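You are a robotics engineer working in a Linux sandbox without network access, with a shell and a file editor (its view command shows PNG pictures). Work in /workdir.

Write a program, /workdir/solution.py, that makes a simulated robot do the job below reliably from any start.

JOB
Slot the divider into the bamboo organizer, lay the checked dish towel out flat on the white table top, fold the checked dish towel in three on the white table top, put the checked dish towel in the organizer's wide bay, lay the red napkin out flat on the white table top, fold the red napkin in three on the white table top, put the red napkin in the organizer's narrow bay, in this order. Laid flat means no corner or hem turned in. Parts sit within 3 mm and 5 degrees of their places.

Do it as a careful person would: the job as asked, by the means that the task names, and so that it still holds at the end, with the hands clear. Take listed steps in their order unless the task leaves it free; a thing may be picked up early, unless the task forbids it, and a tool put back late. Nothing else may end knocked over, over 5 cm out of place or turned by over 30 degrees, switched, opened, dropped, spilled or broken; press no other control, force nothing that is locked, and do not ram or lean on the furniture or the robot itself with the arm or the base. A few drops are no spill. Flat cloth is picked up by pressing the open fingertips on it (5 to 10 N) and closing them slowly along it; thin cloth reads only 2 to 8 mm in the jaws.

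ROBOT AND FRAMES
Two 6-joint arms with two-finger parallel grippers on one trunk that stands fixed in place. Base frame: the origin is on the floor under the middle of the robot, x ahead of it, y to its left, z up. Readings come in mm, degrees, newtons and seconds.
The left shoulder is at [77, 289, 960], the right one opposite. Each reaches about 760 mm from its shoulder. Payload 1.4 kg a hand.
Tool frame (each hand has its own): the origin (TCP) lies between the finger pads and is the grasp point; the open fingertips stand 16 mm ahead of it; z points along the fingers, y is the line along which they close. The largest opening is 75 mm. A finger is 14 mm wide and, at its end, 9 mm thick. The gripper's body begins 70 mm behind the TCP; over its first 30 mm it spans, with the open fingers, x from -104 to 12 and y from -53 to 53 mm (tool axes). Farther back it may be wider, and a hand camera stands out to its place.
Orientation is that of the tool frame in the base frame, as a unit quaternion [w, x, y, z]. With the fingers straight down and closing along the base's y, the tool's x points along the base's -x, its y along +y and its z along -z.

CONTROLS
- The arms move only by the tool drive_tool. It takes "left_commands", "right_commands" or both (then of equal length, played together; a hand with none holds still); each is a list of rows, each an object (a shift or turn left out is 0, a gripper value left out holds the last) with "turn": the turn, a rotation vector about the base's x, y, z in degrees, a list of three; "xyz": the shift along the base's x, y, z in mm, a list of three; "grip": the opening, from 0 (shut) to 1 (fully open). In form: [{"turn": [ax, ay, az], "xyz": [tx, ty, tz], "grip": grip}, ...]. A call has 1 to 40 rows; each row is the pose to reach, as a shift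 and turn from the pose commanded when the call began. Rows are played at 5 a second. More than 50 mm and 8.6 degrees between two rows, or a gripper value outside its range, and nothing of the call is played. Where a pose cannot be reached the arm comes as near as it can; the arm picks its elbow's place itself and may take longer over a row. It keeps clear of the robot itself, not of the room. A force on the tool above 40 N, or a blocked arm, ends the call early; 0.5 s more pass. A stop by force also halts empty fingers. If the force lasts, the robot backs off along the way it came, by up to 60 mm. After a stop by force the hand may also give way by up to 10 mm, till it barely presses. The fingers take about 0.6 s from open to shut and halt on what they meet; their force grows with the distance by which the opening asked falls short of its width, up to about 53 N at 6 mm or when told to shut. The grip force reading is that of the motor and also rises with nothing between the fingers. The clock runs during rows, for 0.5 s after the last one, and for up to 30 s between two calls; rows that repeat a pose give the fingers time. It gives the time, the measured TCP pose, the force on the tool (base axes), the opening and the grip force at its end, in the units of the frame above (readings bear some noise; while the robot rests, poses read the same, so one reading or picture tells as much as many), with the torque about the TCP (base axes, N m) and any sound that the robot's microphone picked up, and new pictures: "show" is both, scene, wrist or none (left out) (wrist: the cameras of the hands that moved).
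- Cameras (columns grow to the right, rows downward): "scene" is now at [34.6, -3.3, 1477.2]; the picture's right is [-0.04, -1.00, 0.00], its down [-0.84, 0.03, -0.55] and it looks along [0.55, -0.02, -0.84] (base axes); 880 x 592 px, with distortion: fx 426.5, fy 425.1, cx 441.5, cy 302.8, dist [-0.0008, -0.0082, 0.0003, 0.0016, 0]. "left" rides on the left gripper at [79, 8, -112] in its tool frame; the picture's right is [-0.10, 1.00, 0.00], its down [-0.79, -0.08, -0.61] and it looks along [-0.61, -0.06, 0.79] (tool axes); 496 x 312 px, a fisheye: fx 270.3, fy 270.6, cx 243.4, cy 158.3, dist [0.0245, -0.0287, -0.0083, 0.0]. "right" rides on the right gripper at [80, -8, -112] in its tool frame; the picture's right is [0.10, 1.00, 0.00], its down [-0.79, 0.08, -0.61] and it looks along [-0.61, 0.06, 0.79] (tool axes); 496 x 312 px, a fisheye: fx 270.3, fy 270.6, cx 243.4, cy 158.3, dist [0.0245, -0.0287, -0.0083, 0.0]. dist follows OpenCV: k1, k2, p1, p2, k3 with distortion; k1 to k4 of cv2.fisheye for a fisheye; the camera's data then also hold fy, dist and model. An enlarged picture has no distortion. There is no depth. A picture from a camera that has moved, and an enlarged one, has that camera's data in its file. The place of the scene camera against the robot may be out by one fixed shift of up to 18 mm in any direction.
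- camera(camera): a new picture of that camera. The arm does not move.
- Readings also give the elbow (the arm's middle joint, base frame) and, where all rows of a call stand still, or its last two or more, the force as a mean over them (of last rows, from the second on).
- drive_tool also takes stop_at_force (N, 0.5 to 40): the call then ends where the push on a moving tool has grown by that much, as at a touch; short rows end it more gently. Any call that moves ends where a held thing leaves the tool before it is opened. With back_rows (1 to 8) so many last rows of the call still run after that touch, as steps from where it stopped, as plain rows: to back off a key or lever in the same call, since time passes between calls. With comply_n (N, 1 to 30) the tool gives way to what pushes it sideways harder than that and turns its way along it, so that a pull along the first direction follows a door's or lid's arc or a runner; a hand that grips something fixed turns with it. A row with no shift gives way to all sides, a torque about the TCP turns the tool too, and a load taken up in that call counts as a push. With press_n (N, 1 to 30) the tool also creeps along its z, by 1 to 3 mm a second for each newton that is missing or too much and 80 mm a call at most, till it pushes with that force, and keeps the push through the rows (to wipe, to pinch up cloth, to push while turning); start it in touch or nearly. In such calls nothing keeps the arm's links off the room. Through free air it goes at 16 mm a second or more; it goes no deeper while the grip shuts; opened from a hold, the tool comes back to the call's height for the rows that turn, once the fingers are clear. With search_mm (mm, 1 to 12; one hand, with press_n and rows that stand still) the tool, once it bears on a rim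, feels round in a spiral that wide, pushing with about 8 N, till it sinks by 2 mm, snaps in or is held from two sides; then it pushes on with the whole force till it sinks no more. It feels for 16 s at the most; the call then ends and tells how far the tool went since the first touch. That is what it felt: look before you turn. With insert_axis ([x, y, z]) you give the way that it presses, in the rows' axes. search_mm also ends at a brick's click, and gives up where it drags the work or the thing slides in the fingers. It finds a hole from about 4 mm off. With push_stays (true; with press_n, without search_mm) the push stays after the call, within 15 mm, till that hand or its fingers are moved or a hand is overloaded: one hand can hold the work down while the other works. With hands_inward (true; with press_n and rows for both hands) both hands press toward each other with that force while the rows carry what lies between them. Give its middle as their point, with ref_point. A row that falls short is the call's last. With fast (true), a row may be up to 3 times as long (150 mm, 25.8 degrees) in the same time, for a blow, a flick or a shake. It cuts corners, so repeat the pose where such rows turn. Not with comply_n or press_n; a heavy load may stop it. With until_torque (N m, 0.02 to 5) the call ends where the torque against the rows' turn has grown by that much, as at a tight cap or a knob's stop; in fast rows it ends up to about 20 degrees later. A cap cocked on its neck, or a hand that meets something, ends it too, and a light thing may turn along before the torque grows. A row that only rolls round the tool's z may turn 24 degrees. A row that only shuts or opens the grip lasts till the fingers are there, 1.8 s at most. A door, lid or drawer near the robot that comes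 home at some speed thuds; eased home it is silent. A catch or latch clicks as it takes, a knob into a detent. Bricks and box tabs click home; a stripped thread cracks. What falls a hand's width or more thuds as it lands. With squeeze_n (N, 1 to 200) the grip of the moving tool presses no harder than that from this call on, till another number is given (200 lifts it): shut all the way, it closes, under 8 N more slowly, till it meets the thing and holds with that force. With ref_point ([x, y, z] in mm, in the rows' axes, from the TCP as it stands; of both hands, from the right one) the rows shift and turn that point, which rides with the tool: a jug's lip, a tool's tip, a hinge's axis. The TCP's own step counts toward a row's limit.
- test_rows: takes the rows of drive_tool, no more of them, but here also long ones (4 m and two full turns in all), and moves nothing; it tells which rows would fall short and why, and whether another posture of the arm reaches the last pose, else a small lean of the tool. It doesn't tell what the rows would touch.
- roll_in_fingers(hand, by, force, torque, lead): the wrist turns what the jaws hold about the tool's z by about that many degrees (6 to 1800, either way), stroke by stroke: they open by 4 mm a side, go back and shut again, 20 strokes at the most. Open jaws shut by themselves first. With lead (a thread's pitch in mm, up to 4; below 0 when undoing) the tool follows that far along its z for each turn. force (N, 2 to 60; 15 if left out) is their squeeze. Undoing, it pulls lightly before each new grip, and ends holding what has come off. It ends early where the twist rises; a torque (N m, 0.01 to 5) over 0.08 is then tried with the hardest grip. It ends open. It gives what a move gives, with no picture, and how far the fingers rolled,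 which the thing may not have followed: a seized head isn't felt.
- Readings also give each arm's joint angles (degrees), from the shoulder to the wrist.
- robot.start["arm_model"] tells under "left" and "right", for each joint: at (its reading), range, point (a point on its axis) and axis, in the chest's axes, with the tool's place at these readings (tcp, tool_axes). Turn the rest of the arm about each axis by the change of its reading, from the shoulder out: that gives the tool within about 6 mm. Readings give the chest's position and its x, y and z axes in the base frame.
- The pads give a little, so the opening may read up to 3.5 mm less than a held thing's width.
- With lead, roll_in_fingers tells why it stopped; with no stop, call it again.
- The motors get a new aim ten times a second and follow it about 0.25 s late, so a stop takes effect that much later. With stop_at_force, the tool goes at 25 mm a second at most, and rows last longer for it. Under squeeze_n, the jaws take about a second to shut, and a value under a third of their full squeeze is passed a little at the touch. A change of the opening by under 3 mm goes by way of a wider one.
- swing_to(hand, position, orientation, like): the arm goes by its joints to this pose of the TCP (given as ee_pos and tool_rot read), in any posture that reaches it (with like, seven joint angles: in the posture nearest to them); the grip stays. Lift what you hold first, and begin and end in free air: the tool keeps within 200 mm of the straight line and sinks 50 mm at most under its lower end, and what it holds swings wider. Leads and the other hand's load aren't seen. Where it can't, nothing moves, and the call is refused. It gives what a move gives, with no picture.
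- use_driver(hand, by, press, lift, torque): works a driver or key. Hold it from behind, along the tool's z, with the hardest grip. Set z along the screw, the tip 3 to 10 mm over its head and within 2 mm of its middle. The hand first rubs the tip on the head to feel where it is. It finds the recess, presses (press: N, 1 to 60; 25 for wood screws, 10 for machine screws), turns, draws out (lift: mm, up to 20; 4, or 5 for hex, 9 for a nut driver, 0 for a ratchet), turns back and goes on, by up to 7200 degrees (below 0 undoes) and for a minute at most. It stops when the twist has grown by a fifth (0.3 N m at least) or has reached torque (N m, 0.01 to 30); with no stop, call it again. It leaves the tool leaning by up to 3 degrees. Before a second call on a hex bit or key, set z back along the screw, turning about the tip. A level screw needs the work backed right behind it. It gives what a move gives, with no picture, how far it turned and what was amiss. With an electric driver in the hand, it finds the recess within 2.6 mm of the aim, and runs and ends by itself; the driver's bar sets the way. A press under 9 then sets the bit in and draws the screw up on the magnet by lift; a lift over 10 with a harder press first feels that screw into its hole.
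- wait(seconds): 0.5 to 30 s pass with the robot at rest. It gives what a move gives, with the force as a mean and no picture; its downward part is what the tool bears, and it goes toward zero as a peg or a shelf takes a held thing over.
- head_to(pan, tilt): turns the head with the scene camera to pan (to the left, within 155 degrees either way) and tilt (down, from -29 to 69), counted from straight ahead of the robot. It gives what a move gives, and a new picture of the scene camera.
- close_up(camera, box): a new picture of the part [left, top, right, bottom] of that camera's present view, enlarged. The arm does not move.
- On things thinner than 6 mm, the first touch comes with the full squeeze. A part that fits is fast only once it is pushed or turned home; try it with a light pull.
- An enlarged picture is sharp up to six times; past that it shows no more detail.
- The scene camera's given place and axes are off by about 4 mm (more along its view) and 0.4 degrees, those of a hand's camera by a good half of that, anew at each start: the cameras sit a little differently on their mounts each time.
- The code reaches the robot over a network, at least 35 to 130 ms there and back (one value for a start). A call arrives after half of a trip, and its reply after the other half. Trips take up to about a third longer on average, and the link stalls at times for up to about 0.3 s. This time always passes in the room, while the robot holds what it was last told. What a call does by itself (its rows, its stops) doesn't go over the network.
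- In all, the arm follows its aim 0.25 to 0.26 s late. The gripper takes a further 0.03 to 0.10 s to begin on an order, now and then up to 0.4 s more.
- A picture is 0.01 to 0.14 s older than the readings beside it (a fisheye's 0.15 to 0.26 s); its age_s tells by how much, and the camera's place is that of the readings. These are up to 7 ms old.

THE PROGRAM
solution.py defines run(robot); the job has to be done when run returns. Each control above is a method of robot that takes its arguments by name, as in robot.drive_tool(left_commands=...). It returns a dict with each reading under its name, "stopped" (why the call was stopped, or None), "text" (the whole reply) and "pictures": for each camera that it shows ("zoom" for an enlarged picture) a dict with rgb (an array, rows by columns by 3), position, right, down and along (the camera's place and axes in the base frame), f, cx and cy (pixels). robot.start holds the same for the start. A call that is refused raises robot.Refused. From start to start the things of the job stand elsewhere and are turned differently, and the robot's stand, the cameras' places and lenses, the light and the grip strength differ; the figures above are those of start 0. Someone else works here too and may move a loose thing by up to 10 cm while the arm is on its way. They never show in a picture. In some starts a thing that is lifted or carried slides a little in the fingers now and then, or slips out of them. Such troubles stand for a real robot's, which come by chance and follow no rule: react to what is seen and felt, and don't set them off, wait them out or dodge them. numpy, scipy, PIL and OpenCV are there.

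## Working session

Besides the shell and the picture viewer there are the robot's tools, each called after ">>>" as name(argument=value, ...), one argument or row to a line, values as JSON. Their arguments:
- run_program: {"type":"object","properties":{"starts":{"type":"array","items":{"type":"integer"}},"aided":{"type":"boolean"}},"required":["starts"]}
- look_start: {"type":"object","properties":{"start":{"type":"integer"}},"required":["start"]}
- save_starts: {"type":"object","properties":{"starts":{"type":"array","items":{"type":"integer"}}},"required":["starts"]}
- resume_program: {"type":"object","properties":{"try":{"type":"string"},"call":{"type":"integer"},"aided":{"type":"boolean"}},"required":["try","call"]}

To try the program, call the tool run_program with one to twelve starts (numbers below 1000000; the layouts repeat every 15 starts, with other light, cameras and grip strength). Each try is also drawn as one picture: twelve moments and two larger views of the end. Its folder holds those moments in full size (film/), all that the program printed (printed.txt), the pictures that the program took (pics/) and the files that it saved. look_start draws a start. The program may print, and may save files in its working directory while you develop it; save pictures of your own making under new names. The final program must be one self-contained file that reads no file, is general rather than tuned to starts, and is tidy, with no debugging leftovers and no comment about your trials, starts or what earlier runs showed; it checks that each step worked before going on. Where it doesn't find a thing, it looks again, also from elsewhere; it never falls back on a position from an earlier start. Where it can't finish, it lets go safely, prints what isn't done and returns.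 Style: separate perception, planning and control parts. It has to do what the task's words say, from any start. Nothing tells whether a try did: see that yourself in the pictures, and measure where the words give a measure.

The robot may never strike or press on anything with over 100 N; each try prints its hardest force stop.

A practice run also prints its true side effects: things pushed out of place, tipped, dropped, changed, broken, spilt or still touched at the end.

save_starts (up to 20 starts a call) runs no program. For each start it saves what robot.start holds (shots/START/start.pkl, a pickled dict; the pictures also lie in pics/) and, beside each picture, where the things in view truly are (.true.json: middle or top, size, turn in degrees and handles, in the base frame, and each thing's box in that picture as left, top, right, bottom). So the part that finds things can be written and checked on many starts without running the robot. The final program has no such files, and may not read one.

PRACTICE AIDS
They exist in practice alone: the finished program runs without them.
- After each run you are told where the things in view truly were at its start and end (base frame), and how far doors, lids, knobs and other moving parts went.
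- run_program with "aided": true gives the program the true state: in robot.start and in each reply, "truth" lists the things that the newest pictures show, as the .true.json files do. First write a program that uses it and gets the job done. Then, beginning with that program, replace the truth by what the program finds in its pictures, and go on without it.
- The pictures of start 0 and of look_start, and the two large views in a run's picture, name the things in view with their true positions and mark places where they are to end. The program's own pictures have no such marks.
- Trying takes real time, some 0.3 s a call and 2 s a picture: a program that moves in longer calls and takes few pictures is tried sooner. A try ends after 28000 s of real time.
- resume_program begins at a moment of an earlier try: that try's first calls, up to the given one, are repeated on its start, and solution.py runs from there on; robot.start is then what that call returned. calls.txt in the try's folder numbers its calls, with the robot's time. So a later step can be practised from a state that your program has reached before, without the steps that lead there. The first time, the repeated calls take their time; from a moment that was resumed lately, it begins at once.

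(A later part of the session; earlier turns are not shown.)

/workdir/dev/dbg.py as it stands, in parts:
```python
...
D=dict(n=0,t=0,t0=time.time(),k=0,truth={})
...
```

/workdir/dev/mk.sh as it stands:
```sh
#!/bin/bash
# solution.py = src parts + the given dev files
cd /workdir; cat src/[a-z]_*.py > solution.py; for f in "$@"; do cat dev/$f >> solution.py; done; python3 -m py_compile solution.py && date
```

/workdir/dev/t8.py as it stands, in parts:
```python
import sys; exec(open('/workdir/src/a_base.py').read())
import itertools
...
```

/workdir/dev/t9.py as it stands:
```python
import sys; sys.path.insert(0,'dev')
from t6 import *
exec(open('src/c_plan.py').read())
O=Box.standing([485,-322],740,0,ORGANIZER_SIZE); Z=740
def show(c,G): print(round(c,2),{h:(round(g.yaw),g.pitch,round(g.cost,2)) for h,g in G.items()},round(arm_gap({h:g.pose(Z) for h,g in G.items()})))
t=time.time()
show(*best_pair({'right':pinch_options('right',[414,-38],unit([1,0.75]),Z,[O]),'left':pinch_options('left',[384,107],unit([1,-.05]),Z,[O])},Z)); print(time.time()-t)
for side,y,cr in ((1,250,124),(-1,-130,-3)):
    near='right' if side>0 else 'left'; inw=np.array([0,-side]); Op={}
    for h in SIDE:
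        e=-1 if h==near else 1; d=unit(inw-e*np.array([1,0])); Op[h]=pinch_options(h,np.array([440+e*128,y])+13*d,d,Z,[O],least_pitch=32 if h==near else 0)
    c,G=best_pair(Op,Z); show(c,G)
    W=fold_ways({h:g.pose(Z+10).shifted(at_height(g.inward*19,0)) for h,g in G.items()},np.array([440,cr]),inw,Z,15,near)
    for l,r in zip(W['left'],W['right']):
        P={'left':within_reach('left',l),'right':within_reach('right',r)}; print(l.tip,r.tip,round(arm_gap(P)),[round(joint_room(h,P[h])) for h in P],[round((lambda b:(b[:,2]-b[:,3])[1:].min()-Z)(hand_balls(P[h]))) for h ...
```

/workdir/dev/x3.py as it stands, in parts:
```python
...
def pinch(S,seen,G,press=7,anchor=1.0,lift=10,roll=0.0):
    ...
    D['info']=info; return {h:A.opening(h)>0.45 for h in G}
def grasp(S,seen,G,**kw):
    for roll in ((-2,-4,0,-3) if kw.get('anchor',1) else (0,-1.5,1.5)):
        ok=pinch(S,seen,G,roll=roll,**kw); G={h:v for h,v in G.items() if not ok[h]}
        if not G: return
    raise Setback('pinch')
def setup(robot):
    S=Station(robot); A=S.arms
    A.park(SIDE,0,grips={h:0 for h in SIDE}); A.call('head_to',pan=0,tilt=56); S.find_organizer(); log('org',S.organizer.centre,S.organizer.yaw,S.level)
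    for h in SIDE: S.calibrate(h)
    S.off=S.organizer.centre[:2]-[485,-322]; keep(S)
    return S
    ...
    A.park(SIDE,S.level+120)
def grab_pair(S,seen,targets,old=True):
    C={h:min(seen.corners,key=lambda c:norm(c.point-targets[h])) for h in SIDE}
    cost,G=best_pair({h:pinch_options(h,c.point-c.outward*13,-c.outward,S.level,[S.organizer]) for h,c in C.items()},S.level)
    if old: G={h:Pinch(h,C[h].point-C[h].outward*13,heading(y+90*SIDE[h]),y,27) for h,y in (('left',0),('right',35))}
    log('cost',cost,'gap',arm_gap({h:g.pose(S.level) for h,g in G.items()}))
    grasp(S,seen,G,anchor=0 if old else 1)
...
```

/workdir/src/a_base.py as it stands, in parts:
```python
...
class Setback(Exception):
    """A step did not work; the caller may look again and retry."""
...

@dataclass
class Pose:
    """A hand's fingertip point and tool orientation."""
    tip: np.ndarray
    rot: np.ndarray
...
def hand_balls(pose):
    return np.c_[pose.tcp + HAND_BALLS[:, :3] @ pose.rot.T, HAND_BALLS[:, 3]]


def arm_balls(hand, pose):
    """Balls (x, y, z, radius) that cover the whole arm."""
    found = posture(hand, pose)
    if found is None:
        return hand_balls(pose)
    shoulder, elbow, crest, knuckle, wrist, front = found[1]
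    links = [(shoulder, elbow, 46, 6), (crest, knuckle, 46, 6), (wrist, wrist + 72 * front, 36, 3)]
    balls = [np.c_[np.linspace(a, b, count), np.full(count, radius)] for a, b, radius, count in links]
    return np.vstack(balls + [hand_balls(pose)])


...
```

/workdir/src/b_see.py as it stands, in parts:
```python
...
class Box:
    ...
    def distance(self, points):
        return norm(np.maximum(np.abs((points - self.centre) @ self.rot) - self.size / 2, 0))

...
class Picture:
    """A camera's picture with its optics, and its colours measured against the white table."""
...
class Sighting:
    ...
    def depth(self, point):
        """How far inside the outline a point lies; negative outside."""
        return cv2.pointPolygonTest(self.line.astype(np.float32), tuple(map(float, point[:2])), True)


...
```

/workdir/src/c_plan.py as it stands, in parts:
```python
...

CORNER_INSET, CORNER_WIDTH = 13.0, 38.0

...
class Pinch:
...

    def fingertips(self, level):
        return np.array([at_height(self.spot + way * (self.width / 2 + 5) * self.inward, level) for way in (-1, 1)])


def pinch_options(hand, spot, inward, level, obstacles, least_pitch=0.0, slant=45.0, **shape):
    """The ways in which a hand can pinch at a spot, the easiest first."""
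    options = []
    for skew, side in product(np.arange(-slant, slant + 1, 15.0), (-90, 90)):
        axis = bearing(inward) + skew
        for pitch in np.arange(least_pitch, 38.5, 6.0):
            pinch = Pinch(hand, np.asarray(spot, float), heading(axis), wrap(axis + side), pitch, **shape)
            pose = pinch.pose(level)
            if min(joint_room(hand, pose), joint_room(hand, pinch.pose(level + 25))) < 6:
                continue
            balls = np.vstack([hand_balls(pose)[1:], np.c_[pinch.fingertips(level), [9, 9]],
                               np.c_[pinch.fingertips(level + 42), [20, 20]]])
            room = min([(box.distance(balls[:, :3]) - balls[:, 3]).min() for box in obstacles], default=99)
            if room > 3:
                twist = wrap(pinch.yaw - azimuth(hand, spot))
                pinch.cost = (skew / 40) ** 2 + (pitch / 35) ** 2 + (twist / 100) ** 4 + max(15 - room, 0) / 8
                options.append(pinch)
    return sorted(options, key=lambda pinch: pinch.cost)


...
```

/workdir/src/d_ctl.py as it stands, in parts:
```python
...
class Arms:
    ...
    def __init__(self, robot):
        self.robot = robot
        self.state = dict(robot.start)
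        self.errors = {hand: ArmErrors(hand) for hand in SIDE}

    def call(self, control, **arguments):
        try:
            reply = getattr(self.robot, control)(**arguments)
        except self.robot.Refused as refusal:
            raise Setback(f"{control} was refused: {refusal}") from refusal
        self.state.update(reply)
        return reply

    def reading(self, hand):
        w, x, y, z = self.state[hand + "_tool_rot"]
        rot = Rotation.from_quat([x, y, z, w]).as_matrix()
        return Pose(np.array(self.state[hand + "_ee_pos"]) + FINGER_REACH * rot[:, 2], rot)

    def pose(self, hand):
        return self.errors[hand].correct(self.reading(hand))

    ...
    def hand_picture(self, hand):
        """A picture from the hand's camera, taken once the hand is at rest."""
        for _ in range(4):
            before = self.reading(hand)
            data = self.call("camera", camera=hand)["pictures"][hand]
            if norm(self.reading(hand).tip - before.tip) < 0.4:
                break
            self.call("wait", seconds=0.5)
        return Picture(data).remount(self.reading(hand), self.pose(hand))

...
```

View /workdir/dev/s.png

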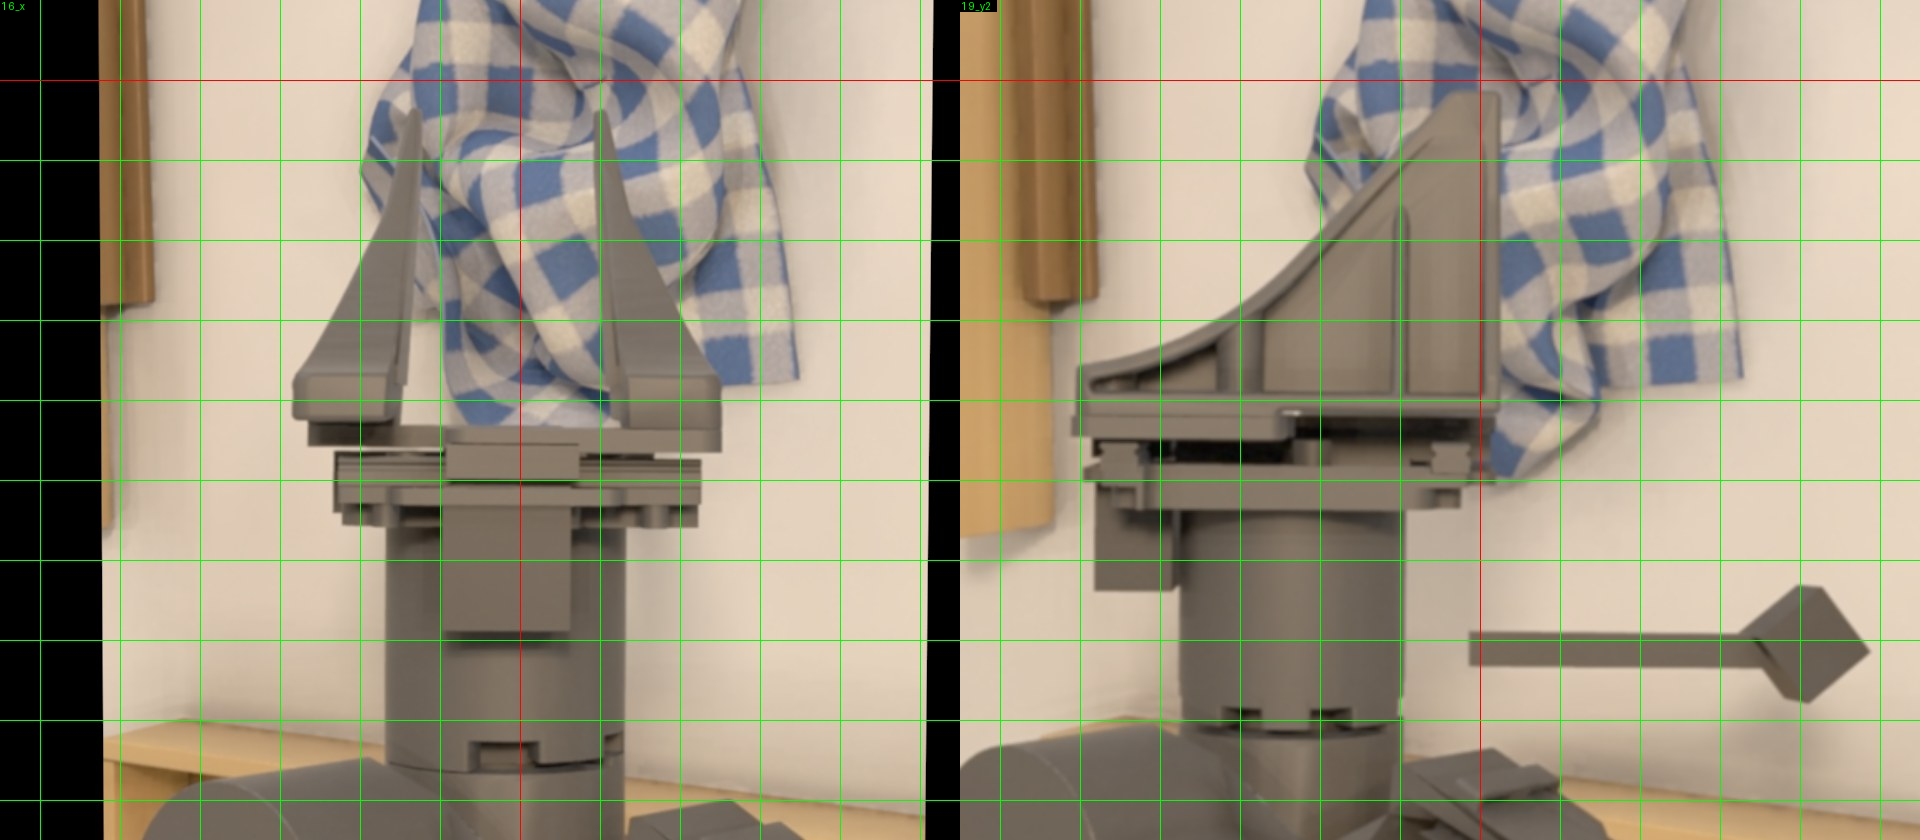

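```bash
cd /workdir; python3 - <<'EOF'
s=open('src/a_base.py').read()
s=s.replace('''

@dataclass
class Pose:''','''# A finger's outline: height over the tip, reach toward the tool's -x, thickness.
FINGER_OUTLINE = np.array([[0, 7, 4], [10, 15, 6], [20, 23, 8], [30, 32, 12], [40, 41, 16], [48, 49, 20],
                           [55, 60, 23], [62, 77, 26], [68, 100, 28]], float)


@dataclass
class Pose:''')
s=s.replace('''def arm_balls(hand, pose):''','''def hand_points(pose, opening):
    """Points on the outline of the fingers and on the camera's underside."""
    points = [[x, way * (opening / 2 + thickness), -height] for height, reach, thickness in FINGER_OUTLINE
              for x in (7, -reach / 2, -reach) for way in (-1, 1)]
    points += [[x, y, z] for x, z in ((82, -122), (99, -139)) for y in (-22, 22)]
    return pose.tip + np.array(points) @ pose.rot.T


def arm_balls(hand, pose):''')
open('src/a_base.py','w').write(s)
s=open('src/c_plan.py').read()
old=s[s.index("            balls = np.vstack([hand_balls(pose)[1:]"):s.index("                twist =")]
s=s.replace(old,'''            room = min([box.distance(hand_points(pose, pinch.width)).min() for box in obstacles], default=99)
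            if room > 7:
''').replace("max(15 - room, 0) / 8","max(20 - room, 0) / 8").replace("(pitch / 35) ** 2","((pitch - 18) / 25) ** 2").replace("CORNER_INSET, CORNER_WIDTH = 13.0, 38.0","CORNER_INSET, CORNER_WIDTH = 15.0, 44.0")
s=s[:s.index("\n    def fingertips(self")]+s[s.index("\n\ndef pinch_options"):]
open('src/c_plan.py','w').write(s)
s=open('src/d_ctl.py').read()
old=s[s.index("        for _ in range(4):\n            before = self.reading(hand)"):s.index("        return Picture(data).remount")]
s=s.replace(old,'''        if not self.settled:
            self.call("wait", seconds=0.8)
        data = self.call("camera", camera=hand)["pictures"][hand]
''').replace("        self.state.update(reply)\n","        self.state.update(reply)\n        self.settled = control == \"wait\" or (self.settled and control != \"drive_tool\")\n").replace("        self.errors = {hand: ArmErrors","        self.settled = True\n        self.errors = {hand: ArmErrors")
open('src/d_ctl.py','w').write(s)
s=open('dev/x3.py').read()
s=s.replace("c.outward*13","c.outward*15").replace("p+d*13","p+d*15").replace("depth(p+d*15)>7","depth(p+d*15)>8.5").replace("def grab_pair(S,seen,targets,old=True):","def grab_pair(S,seen,targets,old=False):")
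old=s[s.index("def grasp("):s.index("def setup")]
s=s.replace(old,'''def grasp(S,seen,G,**kw):
    roll={h:-1.0 for h in G}
    for n in range(4):
        ok=pinch(S,seen,G,roll=roll,**kw); G={h:v for h,v in G.items() if not ok[h]}
        if not G: return
        for h in G: roll[h]-=1.5*np.sign(D['info'][h][7])
    raise Setback('pinch')
''')
open('dev/x3.py','w').write(s)
EOF
python3 dev/t9.py | grep -v '^\['; dev/mk.sh dbg.py x3.py
```

```text
1.08 {'left': (-93, np.float64(30.0), np.float64(0.38)), 'right': (112, np.float64(30.0), np.float64(0.69))} 44
0.2461705207824707
0.35 {'left': (-45, np.float64(18.0), np.float64(0.02)), 'right': (45, np.float64(32.0), np.float64(0.31))} 49
1.17 {'left': (-45, np.float64(32.0), np.float64(0.31)), 'right': (75, np.float64(18.0), np.float64(0.85))} 53
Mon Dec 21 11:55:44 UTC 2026
```

>>> run_program(
  starts=[1,2,3,7,11,12,13,14],
  aided=true,
)

```text
start 1: the program ran to its end; ended at 206 s after 124 calls; force stops 0; side effects: none; picture: runs/017_start1/film.png
truly, at the start (base frame, mm): bamboo divider middle [677.0, 41.0, 772.0], turned -92.0 degrees; checked dish towel middle [470.0, 49.0, 759.0]; white table top top [635.0, -22.0, 740.0], turned 90.0 degrees; organizer's wide bay top [485.0, -261.0, 744.0], turned 0.0 degrees; red napkin middle [466.0, 353.0, 762.0]; organizer's narrow bay top [485.0, -407.0, 744.0], turned 0.0 degrees; bamboo organizer middle [485.0, -322.0, 762.0], turned 0.0 degrees
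truly, at the end (base frame, mm): bamboo divider middle [677.0, 41.0, 772.0], turned -92.0 degrees; checked dish towel middle [497.0, -248.0, 759.0]; white table top top [635.0, -22.0, 740.0], turned 90.0 degrees; organizer's wide bay top [485.0, -261.0, 744.0], turned 0.0 degrees; red napkin middle [466.0, 353.0, 762.0]; organizer's narrow bay top [485.0, -407.0, 744.0], turned 0.0 degrees; bamboo organizer middle [485.0, -322.0, 762.0], turned 0.0 degrees

start 2: the program ran to its end; ended at 144 s after 95 calls; force stops 0; side effects: check towel is still touched; picture: runs/017_start2/film.png
truly, at the start (base frame, mm): bamboo divider middle [674.0, 7.0, 772.0], turned -107.0 degrees; checked dish towel middle [470.0, 49.0, 759.0]; white table top top [635.0, -22.0, 740.0], turned 90.0 degrees; organizer's wide bay top [485.0, -261.0, 744.0], turned 0.0 degrees; red napkin middle [466.0, 353.0, 762.0]; organizer's narrow bay top [485.0, -407.0, 744.0], turned 0.0 degrees; bamboo organizer middle [485.0, -322.0, 762.0], turned 0.0 degrees; slotted rest middle [674.0, 7.0, 751.0], turned -107.0 degrees
truly, at the end (base frame, mm): bamboo divider middle [674.0, 7.0, 772.0], turned -107.0 degrees; checked dish towel middle [472.0, 83.0, 743.0]; white table top top [635.0, -22.0, 740.0], turned 90.0 degrees; red napkin middle [466.0, 354.0, 762.0]; organizer's narrow bay top [485.0, -407.0, 744.0], turned 0.0 degrees; bamboo organizer middle [485.0, -322.0, 762.0], turned 0.0 degrees; slotted rest middle [674.0, 7.0, 751.0], turned -107.0 degrees
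EXC

start 3: the program ran to its end; ended at 200 s after 123 calls; force stops 0; side effects: none; picture: runs/017_start3/film.png
truly, at the start (base frame, mm): bamboo divider middle [653.0, 1.0, 772.0], turned -86.0 degrees; checked dish towel middle [470.0, 49.0, 759.0]; white table top top [635.0, -22.0, 740.0], turned 90.0 degrees; organizer's wide bay top [485.0, -261.0, 744.0], turned 0.0 degrees; red napkin middle [466.0, 353.0, 762.0]; organizer's narrow bay top [485.0, -407.0, 744.0], turned 0.0 degrees; bamboo organizer middle [485.0, -322.0, 762.0], turned 0.0 degrees; slotted rest middle [653.0, 1.0, 751.0], turned -86.0 degrees
truly, at the end (base frame, mm): bamboo divider middle [653.0, 1.0, 772.0], turned -86.0 degrees; checked dish towel middle [446.0, -262.0, 761.0]; white table top top [635.0, -22.0, 740.0], turned 90.0 degrees; organizer's wide bay top [485.0, -261.0, 744.0], turned 0.0 degrees; red napkin middle [466.0, 353.0, 762.0]; organizer's narrow bay top [485.0, -407.0, 744.0], turned 0.0 degrees; bamboo organizer middle [485.0, -322.0, 762.0], turned 0.0 degrees

start 7: the program ran to its end; ended at 213 s after 124 calls; force stops 0; side effects: none; picture: runs/017_start7/film.png
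truly, at the start (base frame, mm): bamboo divider middle [704.0, -12.0, 772.0], turned -117.0 degrees; checked dish towel middle [470.0, 49.0, 759.0]; white table top top [635.0, -22.0, 740.0], turned 90.0 degrees; organizer's wide bay top [485.0, -261.0, 744.0], turned 0.0 degrees; red napkin middle [466.0, 353.0, 762.0]; organizer's narrow bay top [485.0, -407.0, 744.0], turned 0.0 degrees; bamboo organizer middle [485.0, -322.0, 762.0], turned 0.0 degrees; slotted rest middle [704.0, -12.0, 751.0], turned -117.0 degrees
truly, at the end (base frame, mm): bamboo divider middle [704.0, -12.0, 772.0], turned -117.0 degrees; checked dish towel middle [490.0, -234.0, 757.0]; white table top top [635.0, -22.0, 740.0], turned 90.0 degrees; organizer's wide bay top [485.0, -260.0, 744.0], turned 0.0 degrees; red napkin middle [466.0, 354.0, 762.0]; organizer's narrow bay top [485.0, -406.0, 744.0], turned 0.0 degrees; bamboo organizer middle [485.0, -322.0, 762.0], turned 0.0 degrees

start 11: the program ran to its end; ended at 201 s after 126 calls; force stops 0; side effects: none; picture: runs/017_start11/film.png
truly, at the start (base frame, mm): bamboo divider middle [722.0, -64.0, 772.0], turned -88.0 degrees; checked dish towel middle [470.0, 49.0, 759.0]; white table top top [635.0, -22.0, 740.0], turned 90.0 degrees; organizer's wide bay top [485.0, -261.0, 744.0], turned 0.0 degrees; red napkin middle [466.0, 353.0, 762.0]; organizer's narrow bay top [485.0, -407.0, 744.0], turned 0.0 degrees; bamboo organizer middle [485.0, -322.0, 762.0], turned 0.0 degrees
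truly, at the end (base frame, mm): bamboo divider middle [722.0, -64.0, 772.0], turned -88.0 degrees; checked dish towel middle [486.0, -298.0, 758.0]; white table top top [635.0, -22.0, 740.0], turned 90.0 degrees; organizer's wide bay top [485.0, -261.0, 744.0], turned 0.0 degrees; red napkin middle [466.0, 353.0, 762.0]; organizer's narrow bay top [485.0, -407.0, 744.0], turned 0.0 degrees; bamboo organizer middle [485.0, -322.0, 762.0], turned 0.0 degrees

start 12: the program ran to its end; ended at 200 s after 123 calls; force stops 0; side effects: none; picture: runs/017_start12/film.png
truly, at the start (base frame, mm): bamboo divider middle [657.0, -8.0, 772.0], turned -93.0 degrees; checked dish towel middle [470.0, 49.0, 759.0]; white table top top [635.0, -22.0, 740.0], turned 90.0 degrees; organizer's wide bay top [485.0, -261.0, 744.0], turned 0.0 degrees; red napkin middle [466.0, 353.0, 762.0]; organizer's narrow bay top [485.0, -407.0, 744.0], turned 0.0 degrees; bamboo organizer middle [485.0, -322.0, 762.0], turned 0.0 degrees; slotted rest middle [657.0, -8.0, 751.0], turned -93.0 degrees
truly, at the end (base frame, mm): bamboo divider middle [657.0, -8.0, 772.0], turned -93.0 degrees; checked dish towel middle [446.0, -282.0, 760.0]; white table top top [635.0, -22.0, 740.0], turned 90.0 degrees; organizer's wide bay top [485.0, -261.0, 744.0], turned 0.0 degrees; red napkin middle [466.0, 354.0, 762.0]; organizer's narrow bay top [485.0, -407.0, 744.0], turned 0.0 degrees; bamboo organizer middle [485.0, -322.0, 762.0], turned 0.0 degrees

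start 13: the program ran to its end; ended at 207 s after 125 calls; force stops 0; side effects: none; picture: runs/017_start13/film.png
truly, at the start (base frame, mm): bamboo divider middle [693.0, 1.0, 772.0], turned -64.0 degrees; checked dish towel middle [470.0, 49.0, 759.0]; white table top top [635.0, -22.0, 740.0], turned 90.0 degrees; organizer's wide bay top [485.0, -261.0, 744.0], turned 0.0 degrees; red napkin middle [466.0, 353.0, 762.0]; organizer's narrow bay top [485.0, -407.0, 744.0], turned 0.0 degrees; bamboo organizer middle [485.0, -322.0, 762.0], turned 0.0 degrees
truly, at the end (base frame, mm): bamboo divider middle [693.0, 1.0, 772.0], turned -64.0 degrees; checked dish towel middle [450.0, -259.0, 758.0]; white table top top [635.0, -22.0, 740.0], turned 90.0 degrees; organizer's wide bay top [485.0, -261.0, 744.0], turned 0.0 degrees; red napkin middle [466.0, 353.0, 762.0]; organizer's narrow bay top [485.0, -407.0, 744.0], turned 0.0 degrees; bamboo organizer middle [485.0, -322.0, 762.0], turned 0.0 degrees

start 14: the program ran to its end; ended at 207 s after 125 calls; force stops 0; side effects: none; picture: runs/017_start14/film.png
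truly, at the start (base frame, mm): bamboo divider middle [673.0, -45.0, 772.0], turned -90.0 degrees; checked dish towel middle [470.0, 49.0, 759.0]; white table top top [635.0, -22.0, 740.0], turned 90.0 degrees; organizer's wide bay top [485.0, -261.0, 744.0], turned 0.0 degrees; red napkin middle [466.0, 353.0, 762.0]; organizer's narrow bay top [485.0, -407.0, 744.0], turned 0.0 degrees; bamboo organizer middle [485.0, -322.0, 762.0], turned 0.0 degrees
truly, at the end (base frame, mm): bamboo divider middle [673.0, -45.0, 772.0], turned -90.0 degrees; checked dish towel middle [436.0, -218.0, 763.0]; white table top top [635.0, -22.0, 740.0], turned 90.0 degrees; organizer's wide bay top [485.0, -260.0, 744.0], turned 0.0 degrees; red napkin middle [466.0, 353.0, 762.0]; organizer's narrow bay top [485.0, -406.0, 744.0], turned 0.0 degrees; bamboo organizer middle [485.0, -322.0, 762.0], turned 0.0 degrees
```

```bash
cd /workdir && ls && ls runs | tail -20 && wc -l src/* dev/* && cat dev/x3.py
```

```text
__pycache__
dev
pics
runs
shots
solution.py
src
start0
014_start7
015_start1
015_start11
015_start12
015_start13
015_start2
015_start3
015_start4
015_start5
015_start7
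015_start8
016_start1
017_start1
017_start11
017_start12
017_start13
017_start14
017_start2
017_start3
017_start7
    218 src/a_base.py
    352 src/b_see.py
     73 src/c_plan.py
    153 src/d_ctl.py
     84 src/e_job.py
     23 dev/an1.py
     11 dev/an2.py
    978 dev/cal.pkl
     63 dev/cal.py
     39 dev/cal2.py
     37 dev/cal3.py
     26 dev/cal4.py
     12 dev/cal5.py
     25 dev/cal6.py
      4 dev/cal7.py
     18 dev/cl.py
     84 dev/ctl.py
     45 dev/dbg.py
     30 dev/divreach.py
     32 dev/e1.py
     26 dev/e2.py
     23 dev/e3.py
     37 dev/e4.py
     29 dev/e5.py
     79 dev/e6.py
     23 dev/e7.py
      7 dev/err_0_left.pkl
      4 dev/err_0_right.pkl
      8 dev/err_14_left.pkl
      7 dev/err_14_right.pkl
      4 dev/err_6_left.pkl
      5 dev/err_6_right.pkl
     36 dev/kin.py
    112 dev/lib.py
   8781 dev/m0.png
  12678 dev/m1.png
   6463 dev/m2.png
      3 dev/mk.sh
      0 dev/runs
   3451 dev/s.png
     16 dev/sh.py
     10 dev/sheet.py
      4 dev/show.sh
      0 dev/src
     11 dev/t1.py
     20 dev/t2.py
     14 dev/t3.py
     24 dev/t4.py
     11 dev/t5.py
     27 dev/t6.py
     18 dev/t7.py
     22 dev/t8.py
     15 dev/t9.py
     70 dev/x1.py
    127 dev/x2.py
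    132 dev/x3.py
     34 dev/x4.py
     15 dev/x5.py
  34653 totalwc: dev/runs: Is a directory
wc: dev/src: Is a directory
```

```bash
cd /workdir && cat src/a_base.py src/c_plan.py
```

```text
"""Slot the divider into the organizer, then flatten, fold in three and stow the towel and the napkin.

Parts: geometry, the arm model, perception, planning, control, and the job that ties them together.
Lengths are in mm, angles in degrees, forces in newtons, all in the base frame.
"""
from dataclasses import dataclass
from itertools import combinations, product

import cv2
import numpy as np
from scipy import ndimage, optimize
from scipy.spatial.transform import Rotation

SIDE = {"left": 1.0, "right": -1.0}
OTHER = {"left": "right", "right": "left"}
UP = np.array([0.0, 0.0, 1.0])


class Setback(Exception):
    """A step did not work; the caller may look again and retry."""


# ---------------------------------------------------------------------------------------------
# Geometry
# ---------------------------------------------------------------------------------------------

def norm(v):
    return np.linalg.norm(v, axis=-1)


def unit(v):
    v = np.asarray(v, float)
    return v / np.maximum(norm(v), 1e-9)[..., None]


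def heading(angle):
    """The level unit vector (x, y) with this bearing."""
    return np.array([np.cos(np.radians(angle)), np.sin(np.radians(angle))])


def bearing(v):
    return np.degrees(np.arctan2(v[1], v[0]))


def wrap(angle, period=360.0):
    return (angle + period / 2) % period - period / 2


def leftward(v):
    return np.array([-v[1], v[0]])


def at_height(xy, z):
    return np.array([xy[0], xy[1], z], float)


def turn(axis, angle):
    return Rotation.from_rotvec(unit(axis) * angle, degrees=True).as_matrix()


def turn_between(start, end):
    """The rotation vector that takes one orientation to another."""
    return Rotation.from_matrix(end @ start.T).as_rotvec(degrees=True)


# ---------------------------------------------------------------------------------------------
# Arm model
# ---------------------------------------------------------------------------------------------

FINGER_REACH = 16.0
FULL_OPENING = 75.0
FOOT = {hand: np.array([60.0, 300.0 * side, 960.0]) for hand, side in SIDE.items()}
SHOULDER_OFFSET, UPPER_ARM, FOREARM, FOREARM_KINK, WRIST_LINK = 20.0, 264.0, 252.3, 13.8, 74.1
WRIST_TO_TCP = np.array([44.0, 0.0, 166.3])
JOINT_LOW = np.array([-148.0, -88.0, 28.0, -88.0, 2.0, -118.0])
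JOINT_HIGH = np.array([173.0, 118.0, 175.0, 84.0, 178.0, 118.0])
# Balls (x, y, z, radius in the tool frame) that cover the fingers, the gripper and its camera.
HAND_BALLS = np.array([
    [0, 0, 0, 18], [-8, 0, -32, 32], [-20, 25, -78, 36], [-20, -25, -78, 36], [-72, 22, -85, 36],
    [-72, -22, -85, 36], [-44, 0, -128, 38], [35, 0, -105, 18], [82, 0, -114, 22]], float)
# A finger's outline: height over the tip, reach toward the tool's -x, thickness.
FINGER_OUTLINE = np.array([[0, 7, 4], [10, 15, 6], [20, 23, 8], [30, 32, 12], [40, 41, 16], [48, 49, 20],
                           [55, 60, 23], [62, 77, 26], [68, 100, 28]], float)


@dataclass
class Pose:
    """A hand's fingertip point and tool orientation."""
    tip: np.ndarray
    rot: np.ndarray

    @property
    def tcp(self):
        return self.tip - FINGER_REACH * self.rot[:, 2]

    def shifted(self, shift):
        return Pose(self.tip + shift, self.rot)

    def turned(self, axis, angle):
        return Pose(self.tip, turn(axis, angle) @ self.rot)

    def toward(self, other, share):
        part = Rotation.from_rotvec(turn_between(self.rot, other.rot) * share, degrees=True)
        return Pose(self.tip + (other.tip - self.tip) * share, part.as_matrix() @ self.rot)


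def pointing(yaw=0.0, pitch=0.0, roll=0.0):
    """Fingers down, facing `yaw`; `pitch` swings them that way and `roll` to its left."""
    facing = Rotation.from_euler("ZXY", [yaw, roll, -pitch], degrees=True)
    return facing.as_matrix() @ np.diag([-1.0, 1.0, -1.0])


def azimuth(hand, point):
    return bearing(np.asarray(point)[:2] - FOOT[hand][:2])


def posture(hand, pose):
    """Joint angles and link points for a pose, or None where the arm is too short."""
    wrist = pose.tcp - pose.rot @ WRIST_TO_TCP
    swing = azimuth(hand, wrist)
    out, across = at_height(heading(swing), 0), at_height(heading(swing + 90), 0)
    fingers = pose.rot[:, 2]
    dip = np.arctan2(fingers @ out, fingers[2]) % (2 * np.pi)
    along = np.sin(dip) * out + np.cos(dip) * UP
    front = np.sin(dip) * UP - np.cos(dip) * out
    shoulder, knuckle = FOOT[hand] + SHOULDER_OFFSET * out, wrist - WRIST_LINK * along
    span = knuckle - shoulder
    cosine = (span @ span - UPPER_ARM ** 2 - FOREARM ** 2) / (2 * UPPER_ARM * FOREARM)
    if abs(cosine) > 1:
        return None
    bend = np.arccos(cosine)
    lift = np.arctan2(span @ out, span[2]) - np.arctan2(FOREARM * np.sin(bend), UPPER_ARM + FOREARM * cosine)
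    elbow = shoulder + UPPER_ARM * (np.sin(lift) * out + np.cos(lift) * UP)
    angles = np.degrees([0, lift, bend, dip - lift - bend, np.arccos(np.clip(fingers @ across, -1, 1)),
                         np.arctan2(pose.rot[:, 1] @ front, -pose.rot[:, 0] @ front)])
    angles += [-SIDE[hand] * swing, 0, FOREARM_KINK, -FOREARM_KINK, 0, 0]
    over = np.cos(lift + bend) * -out + np.sin(lift + bend) * UP
    return angles, (shoulder, elbow, elbow + 55 * over, knuckle, wrist, front)


def joint_room(hand, pose):
    """Degrees left to the nearest joint limit; negative where the pose is out of reach."""
    found = posture(hand, pose)
    return -99.0 if found is None else min((found[0] - JOINT_LOW).min(), (JOINT_HIGH - found[0]).min())


def within_reach(hand, pose, room=3.0):
    """The pose with the fingers leant away from the arm's foot just as far as reaching needs."""
    axis = at_height(heading(azimuth(hand, pose.tip) - 90), 0)
    for lean in np.arange(0.0, 80.0, 1.5):
        leant = pose.turned(axis, lean)
        if joint_room(hand, leant) >= room:
            return leant
    return pose


def hand_balls(pose):
    return np.c_[pose.tcp + HAND_BALLS[:, :3] @ pose.rot.T, HAND_BALLS[:, 3]]


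def hand_points(pose, opening):
    """Points on the outline of the fingers and on the camera's underside."""
    points = [[x, way * (opening / 2 + thickness), -height] for height, reach, thickness in FINGER_OUTLINE
              for x in (7, -reach / 2, -reach) for way in (-1, 1)]
    points += [[x, y, z] for x, z in ((82, -122), (99, -139)) for y in (-22, 22)]
    return pose.tip + np.array(points) @ pose.rot.T


def arm_balls(hand, pose):
    """Balls (x, y, z, radius) that cover the whole arm."""
    found = posture(hand, pose)
    if found is None:
        return hand_balls(pose)
    shoulder, elbow, crest, knuckle, wrist, front = found[1]
    links = [(shoulder, elbow, 46, 6), (crest, knuckle, 46, 6), (wrist, wrist + 72 * front, 36, 3)]
    balls = [np.c_[np.linspace(a, b, count), np.full(count, radius)] for a, b, radius, count in links]
    return np.vstack(balls + [hand_balls(pose)])


def gap_between(first, second):
    """The least distance between two sets of balls."""
    return (norm(first[:, None, :3] - second[None, :, :3]) - first[:, None, 3] - second[None, :, 3]).min()


def arm_gap(poses):
    return gap_between(*(arm_balls(hand, poses[hand]) for hand in SIDE))


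class ArmErrors:
    """How a hand's true pose, in the frame that the scene camera measures in, differs from its reading.

    The model is an offset for each joint, a shift of the whole arm and a shift of the hand.
    """
    SPREAD = np.array([1.0, 1.0, 1.0, 3.0, 2.5, 4.0, 10.0, 10.0, 10.0, 2.0, 2.0, 2.0])

    def __init__(self, hand):
        self.hand = hand
        self.values = np.zeros(len(self.SPREAD))
        self.trim = np.zeros(3)
        self.roll = 0.0

    def effects(self, pose):
        """The shift and turn of the fingertips for a unit of each model value."""
        shoulder, elbow, _, knuckle, wrist, front = posture(self.hand, within_reach(self.hand, pose, -20))[1]
        across = at_height(heading(azimuth(self.hand, wrist) + 90), 0)
        joints = [(FOOT[self.hand], UP), (shoulder, across), (elbow, across), (knuckle, across),
                  (wrist, front), (wrist, pose.rot[:, 2])]
        turning = [np.r_[np.radians(np.cross(axis, pose.tip - point)), axis] for point, axis in joints]
        return np.c_[np.transpose(turning), np.eye(6, 3), np.eye(6, 3) @ pose.rot]

    def correct(self, pose, sign=1.0):
        """The true pose for a reading; with sign -1, the reading for a true pose."""
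        error = self.effects(pose) @ self.values + np.r_[self.trim, self.roll * pose.rot[:, 0]]
        return displaced(pose, sign * error)


def displaced(pose, error):
    return Pose(pose.tip + error[:3], Rotation.from_rotvec(error[3:], degrees=True).as_matrix() @ pose.rot)


# ---------------------------------------------------------------------------------------------
# Planning
# ---------------------------------------------------------------------------------------------

CORNER_INSET, CORNER_WIDTH = 15.0, 44.0


@dataclass
class Pinch:
    """Open fingertips come down about `spot`; the outer one then scoops the edge along `inward`."""
    hand: str
    spot: np.ndarray
    inward: np.ndarray
    yaw: float
    pitch: float
    width: float = CORNER_WIDTH
    thickness: float = 0.0
    cost: float = 0.0

    def pose(self, height, roll=0.0):
        """The hand over the spot; a positive roll lowers the inner fingertip."""
        return Pose(at_height(self.spot, height), pointing(self.yaw, self.pitch, -roll * np.sign(
            heading(self.yaw + 90) @ self.inward)))


def pinch_options(hand, spot, inward, level, obstacles, least_pitch=0.0, slant=45.0, **shape):
    """The ways in which a hand can pinch at a spot, the easiest first."""
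    options = []
    for skew, side in product(np.arange(-slant, slant + 1, 15.0), (-90, 90)):
        axis = bearing(inward) + skew
        for pitch in np.arange(least_pitch, 38.5, 6.0):
            pinch = Pinch(hand, np.asarray(spot, float), heading(axis), wrap(axis + side), pitch, **shape)
            pose = pinch.pose(level)
            if min(joint_room(hand, pose), joint_room(hand, pinch.pose(level + 25))) < 6:
                continue
            room = min([box.distance(hand_points(pose, pinch.width)).min() for box in obstacles], default=99)
            if room > 7:
                twist = wrap(pinch.yaw - azimuth(hand, spot))
                pinch.cost = (skew / 40) ** 2 + ((pitch - 18) / 25) ** 2 + (twist / 100) ** 4 + max(20 - room, 0) / 8
                options.append(pinch)
    return sorted(options, key=lambda pinch: pinch.cost)


def best_pair(options, level):
    """One pinch for each hand, such that the arms keep well apart; gives the cost and the pinches."""
    balls = {hand: [arm_balls(hand, pinch.pose(level + 10)) for pinch in options[hand]] for hand in SIDE}
    best = np.inf, None
    for (left, left_balls), (right, right_balls) in product(*(zip(options[hand], balls[hand]) for hand in SIDE)):
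        if left.cost + right.cost < best[0]:
            gap = gap_between(left_balls, right_balls)
            cost = left.cost + right.cost + (max(45 - gap, 0) / 18) ** 2
            if gap > 18 and cost < best[0]:
                best = cost, {"left": left, "right": right}
    return best


def fold_ways(held, crease, inward, level, landing, near_hand, rise=0.7):
    """Arcs that carry the held corners over the crease to their mirror places, `landing` above the table."""
    ways = {}
    for hand, pose in held.items():
        reach = (crease - pose.tip[:2]) @ inward
        goal = pose.tip[:2] + 2 * reach * inward
        facing = azimuth(hand, goal) + (0 if hand == near_hand else wrap(-40 * SIDE[hand] - azimuth(hand, goal)))
        ways[hand] = []
        for angle in np.linspace(0, np.pi, 9)[1:]:
            share = (1 - np.cos(angle)) / 2
            place = at_height(pose.tip[:2] + share * (goal - pose.tip[:2]),
                              level + 8 + rise * reach * np.sin(angle) + (landing - 8) * angle / np.pi)
            end = Pose(place, pointing(facing, 36 + 14 * np.sin(angle) if hand == near_hand else 10))
            ways[hand].append(Pose(place, pose.toward(end, min(1.0, 2 * angle / np.pi)).rot))
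    return ways
```

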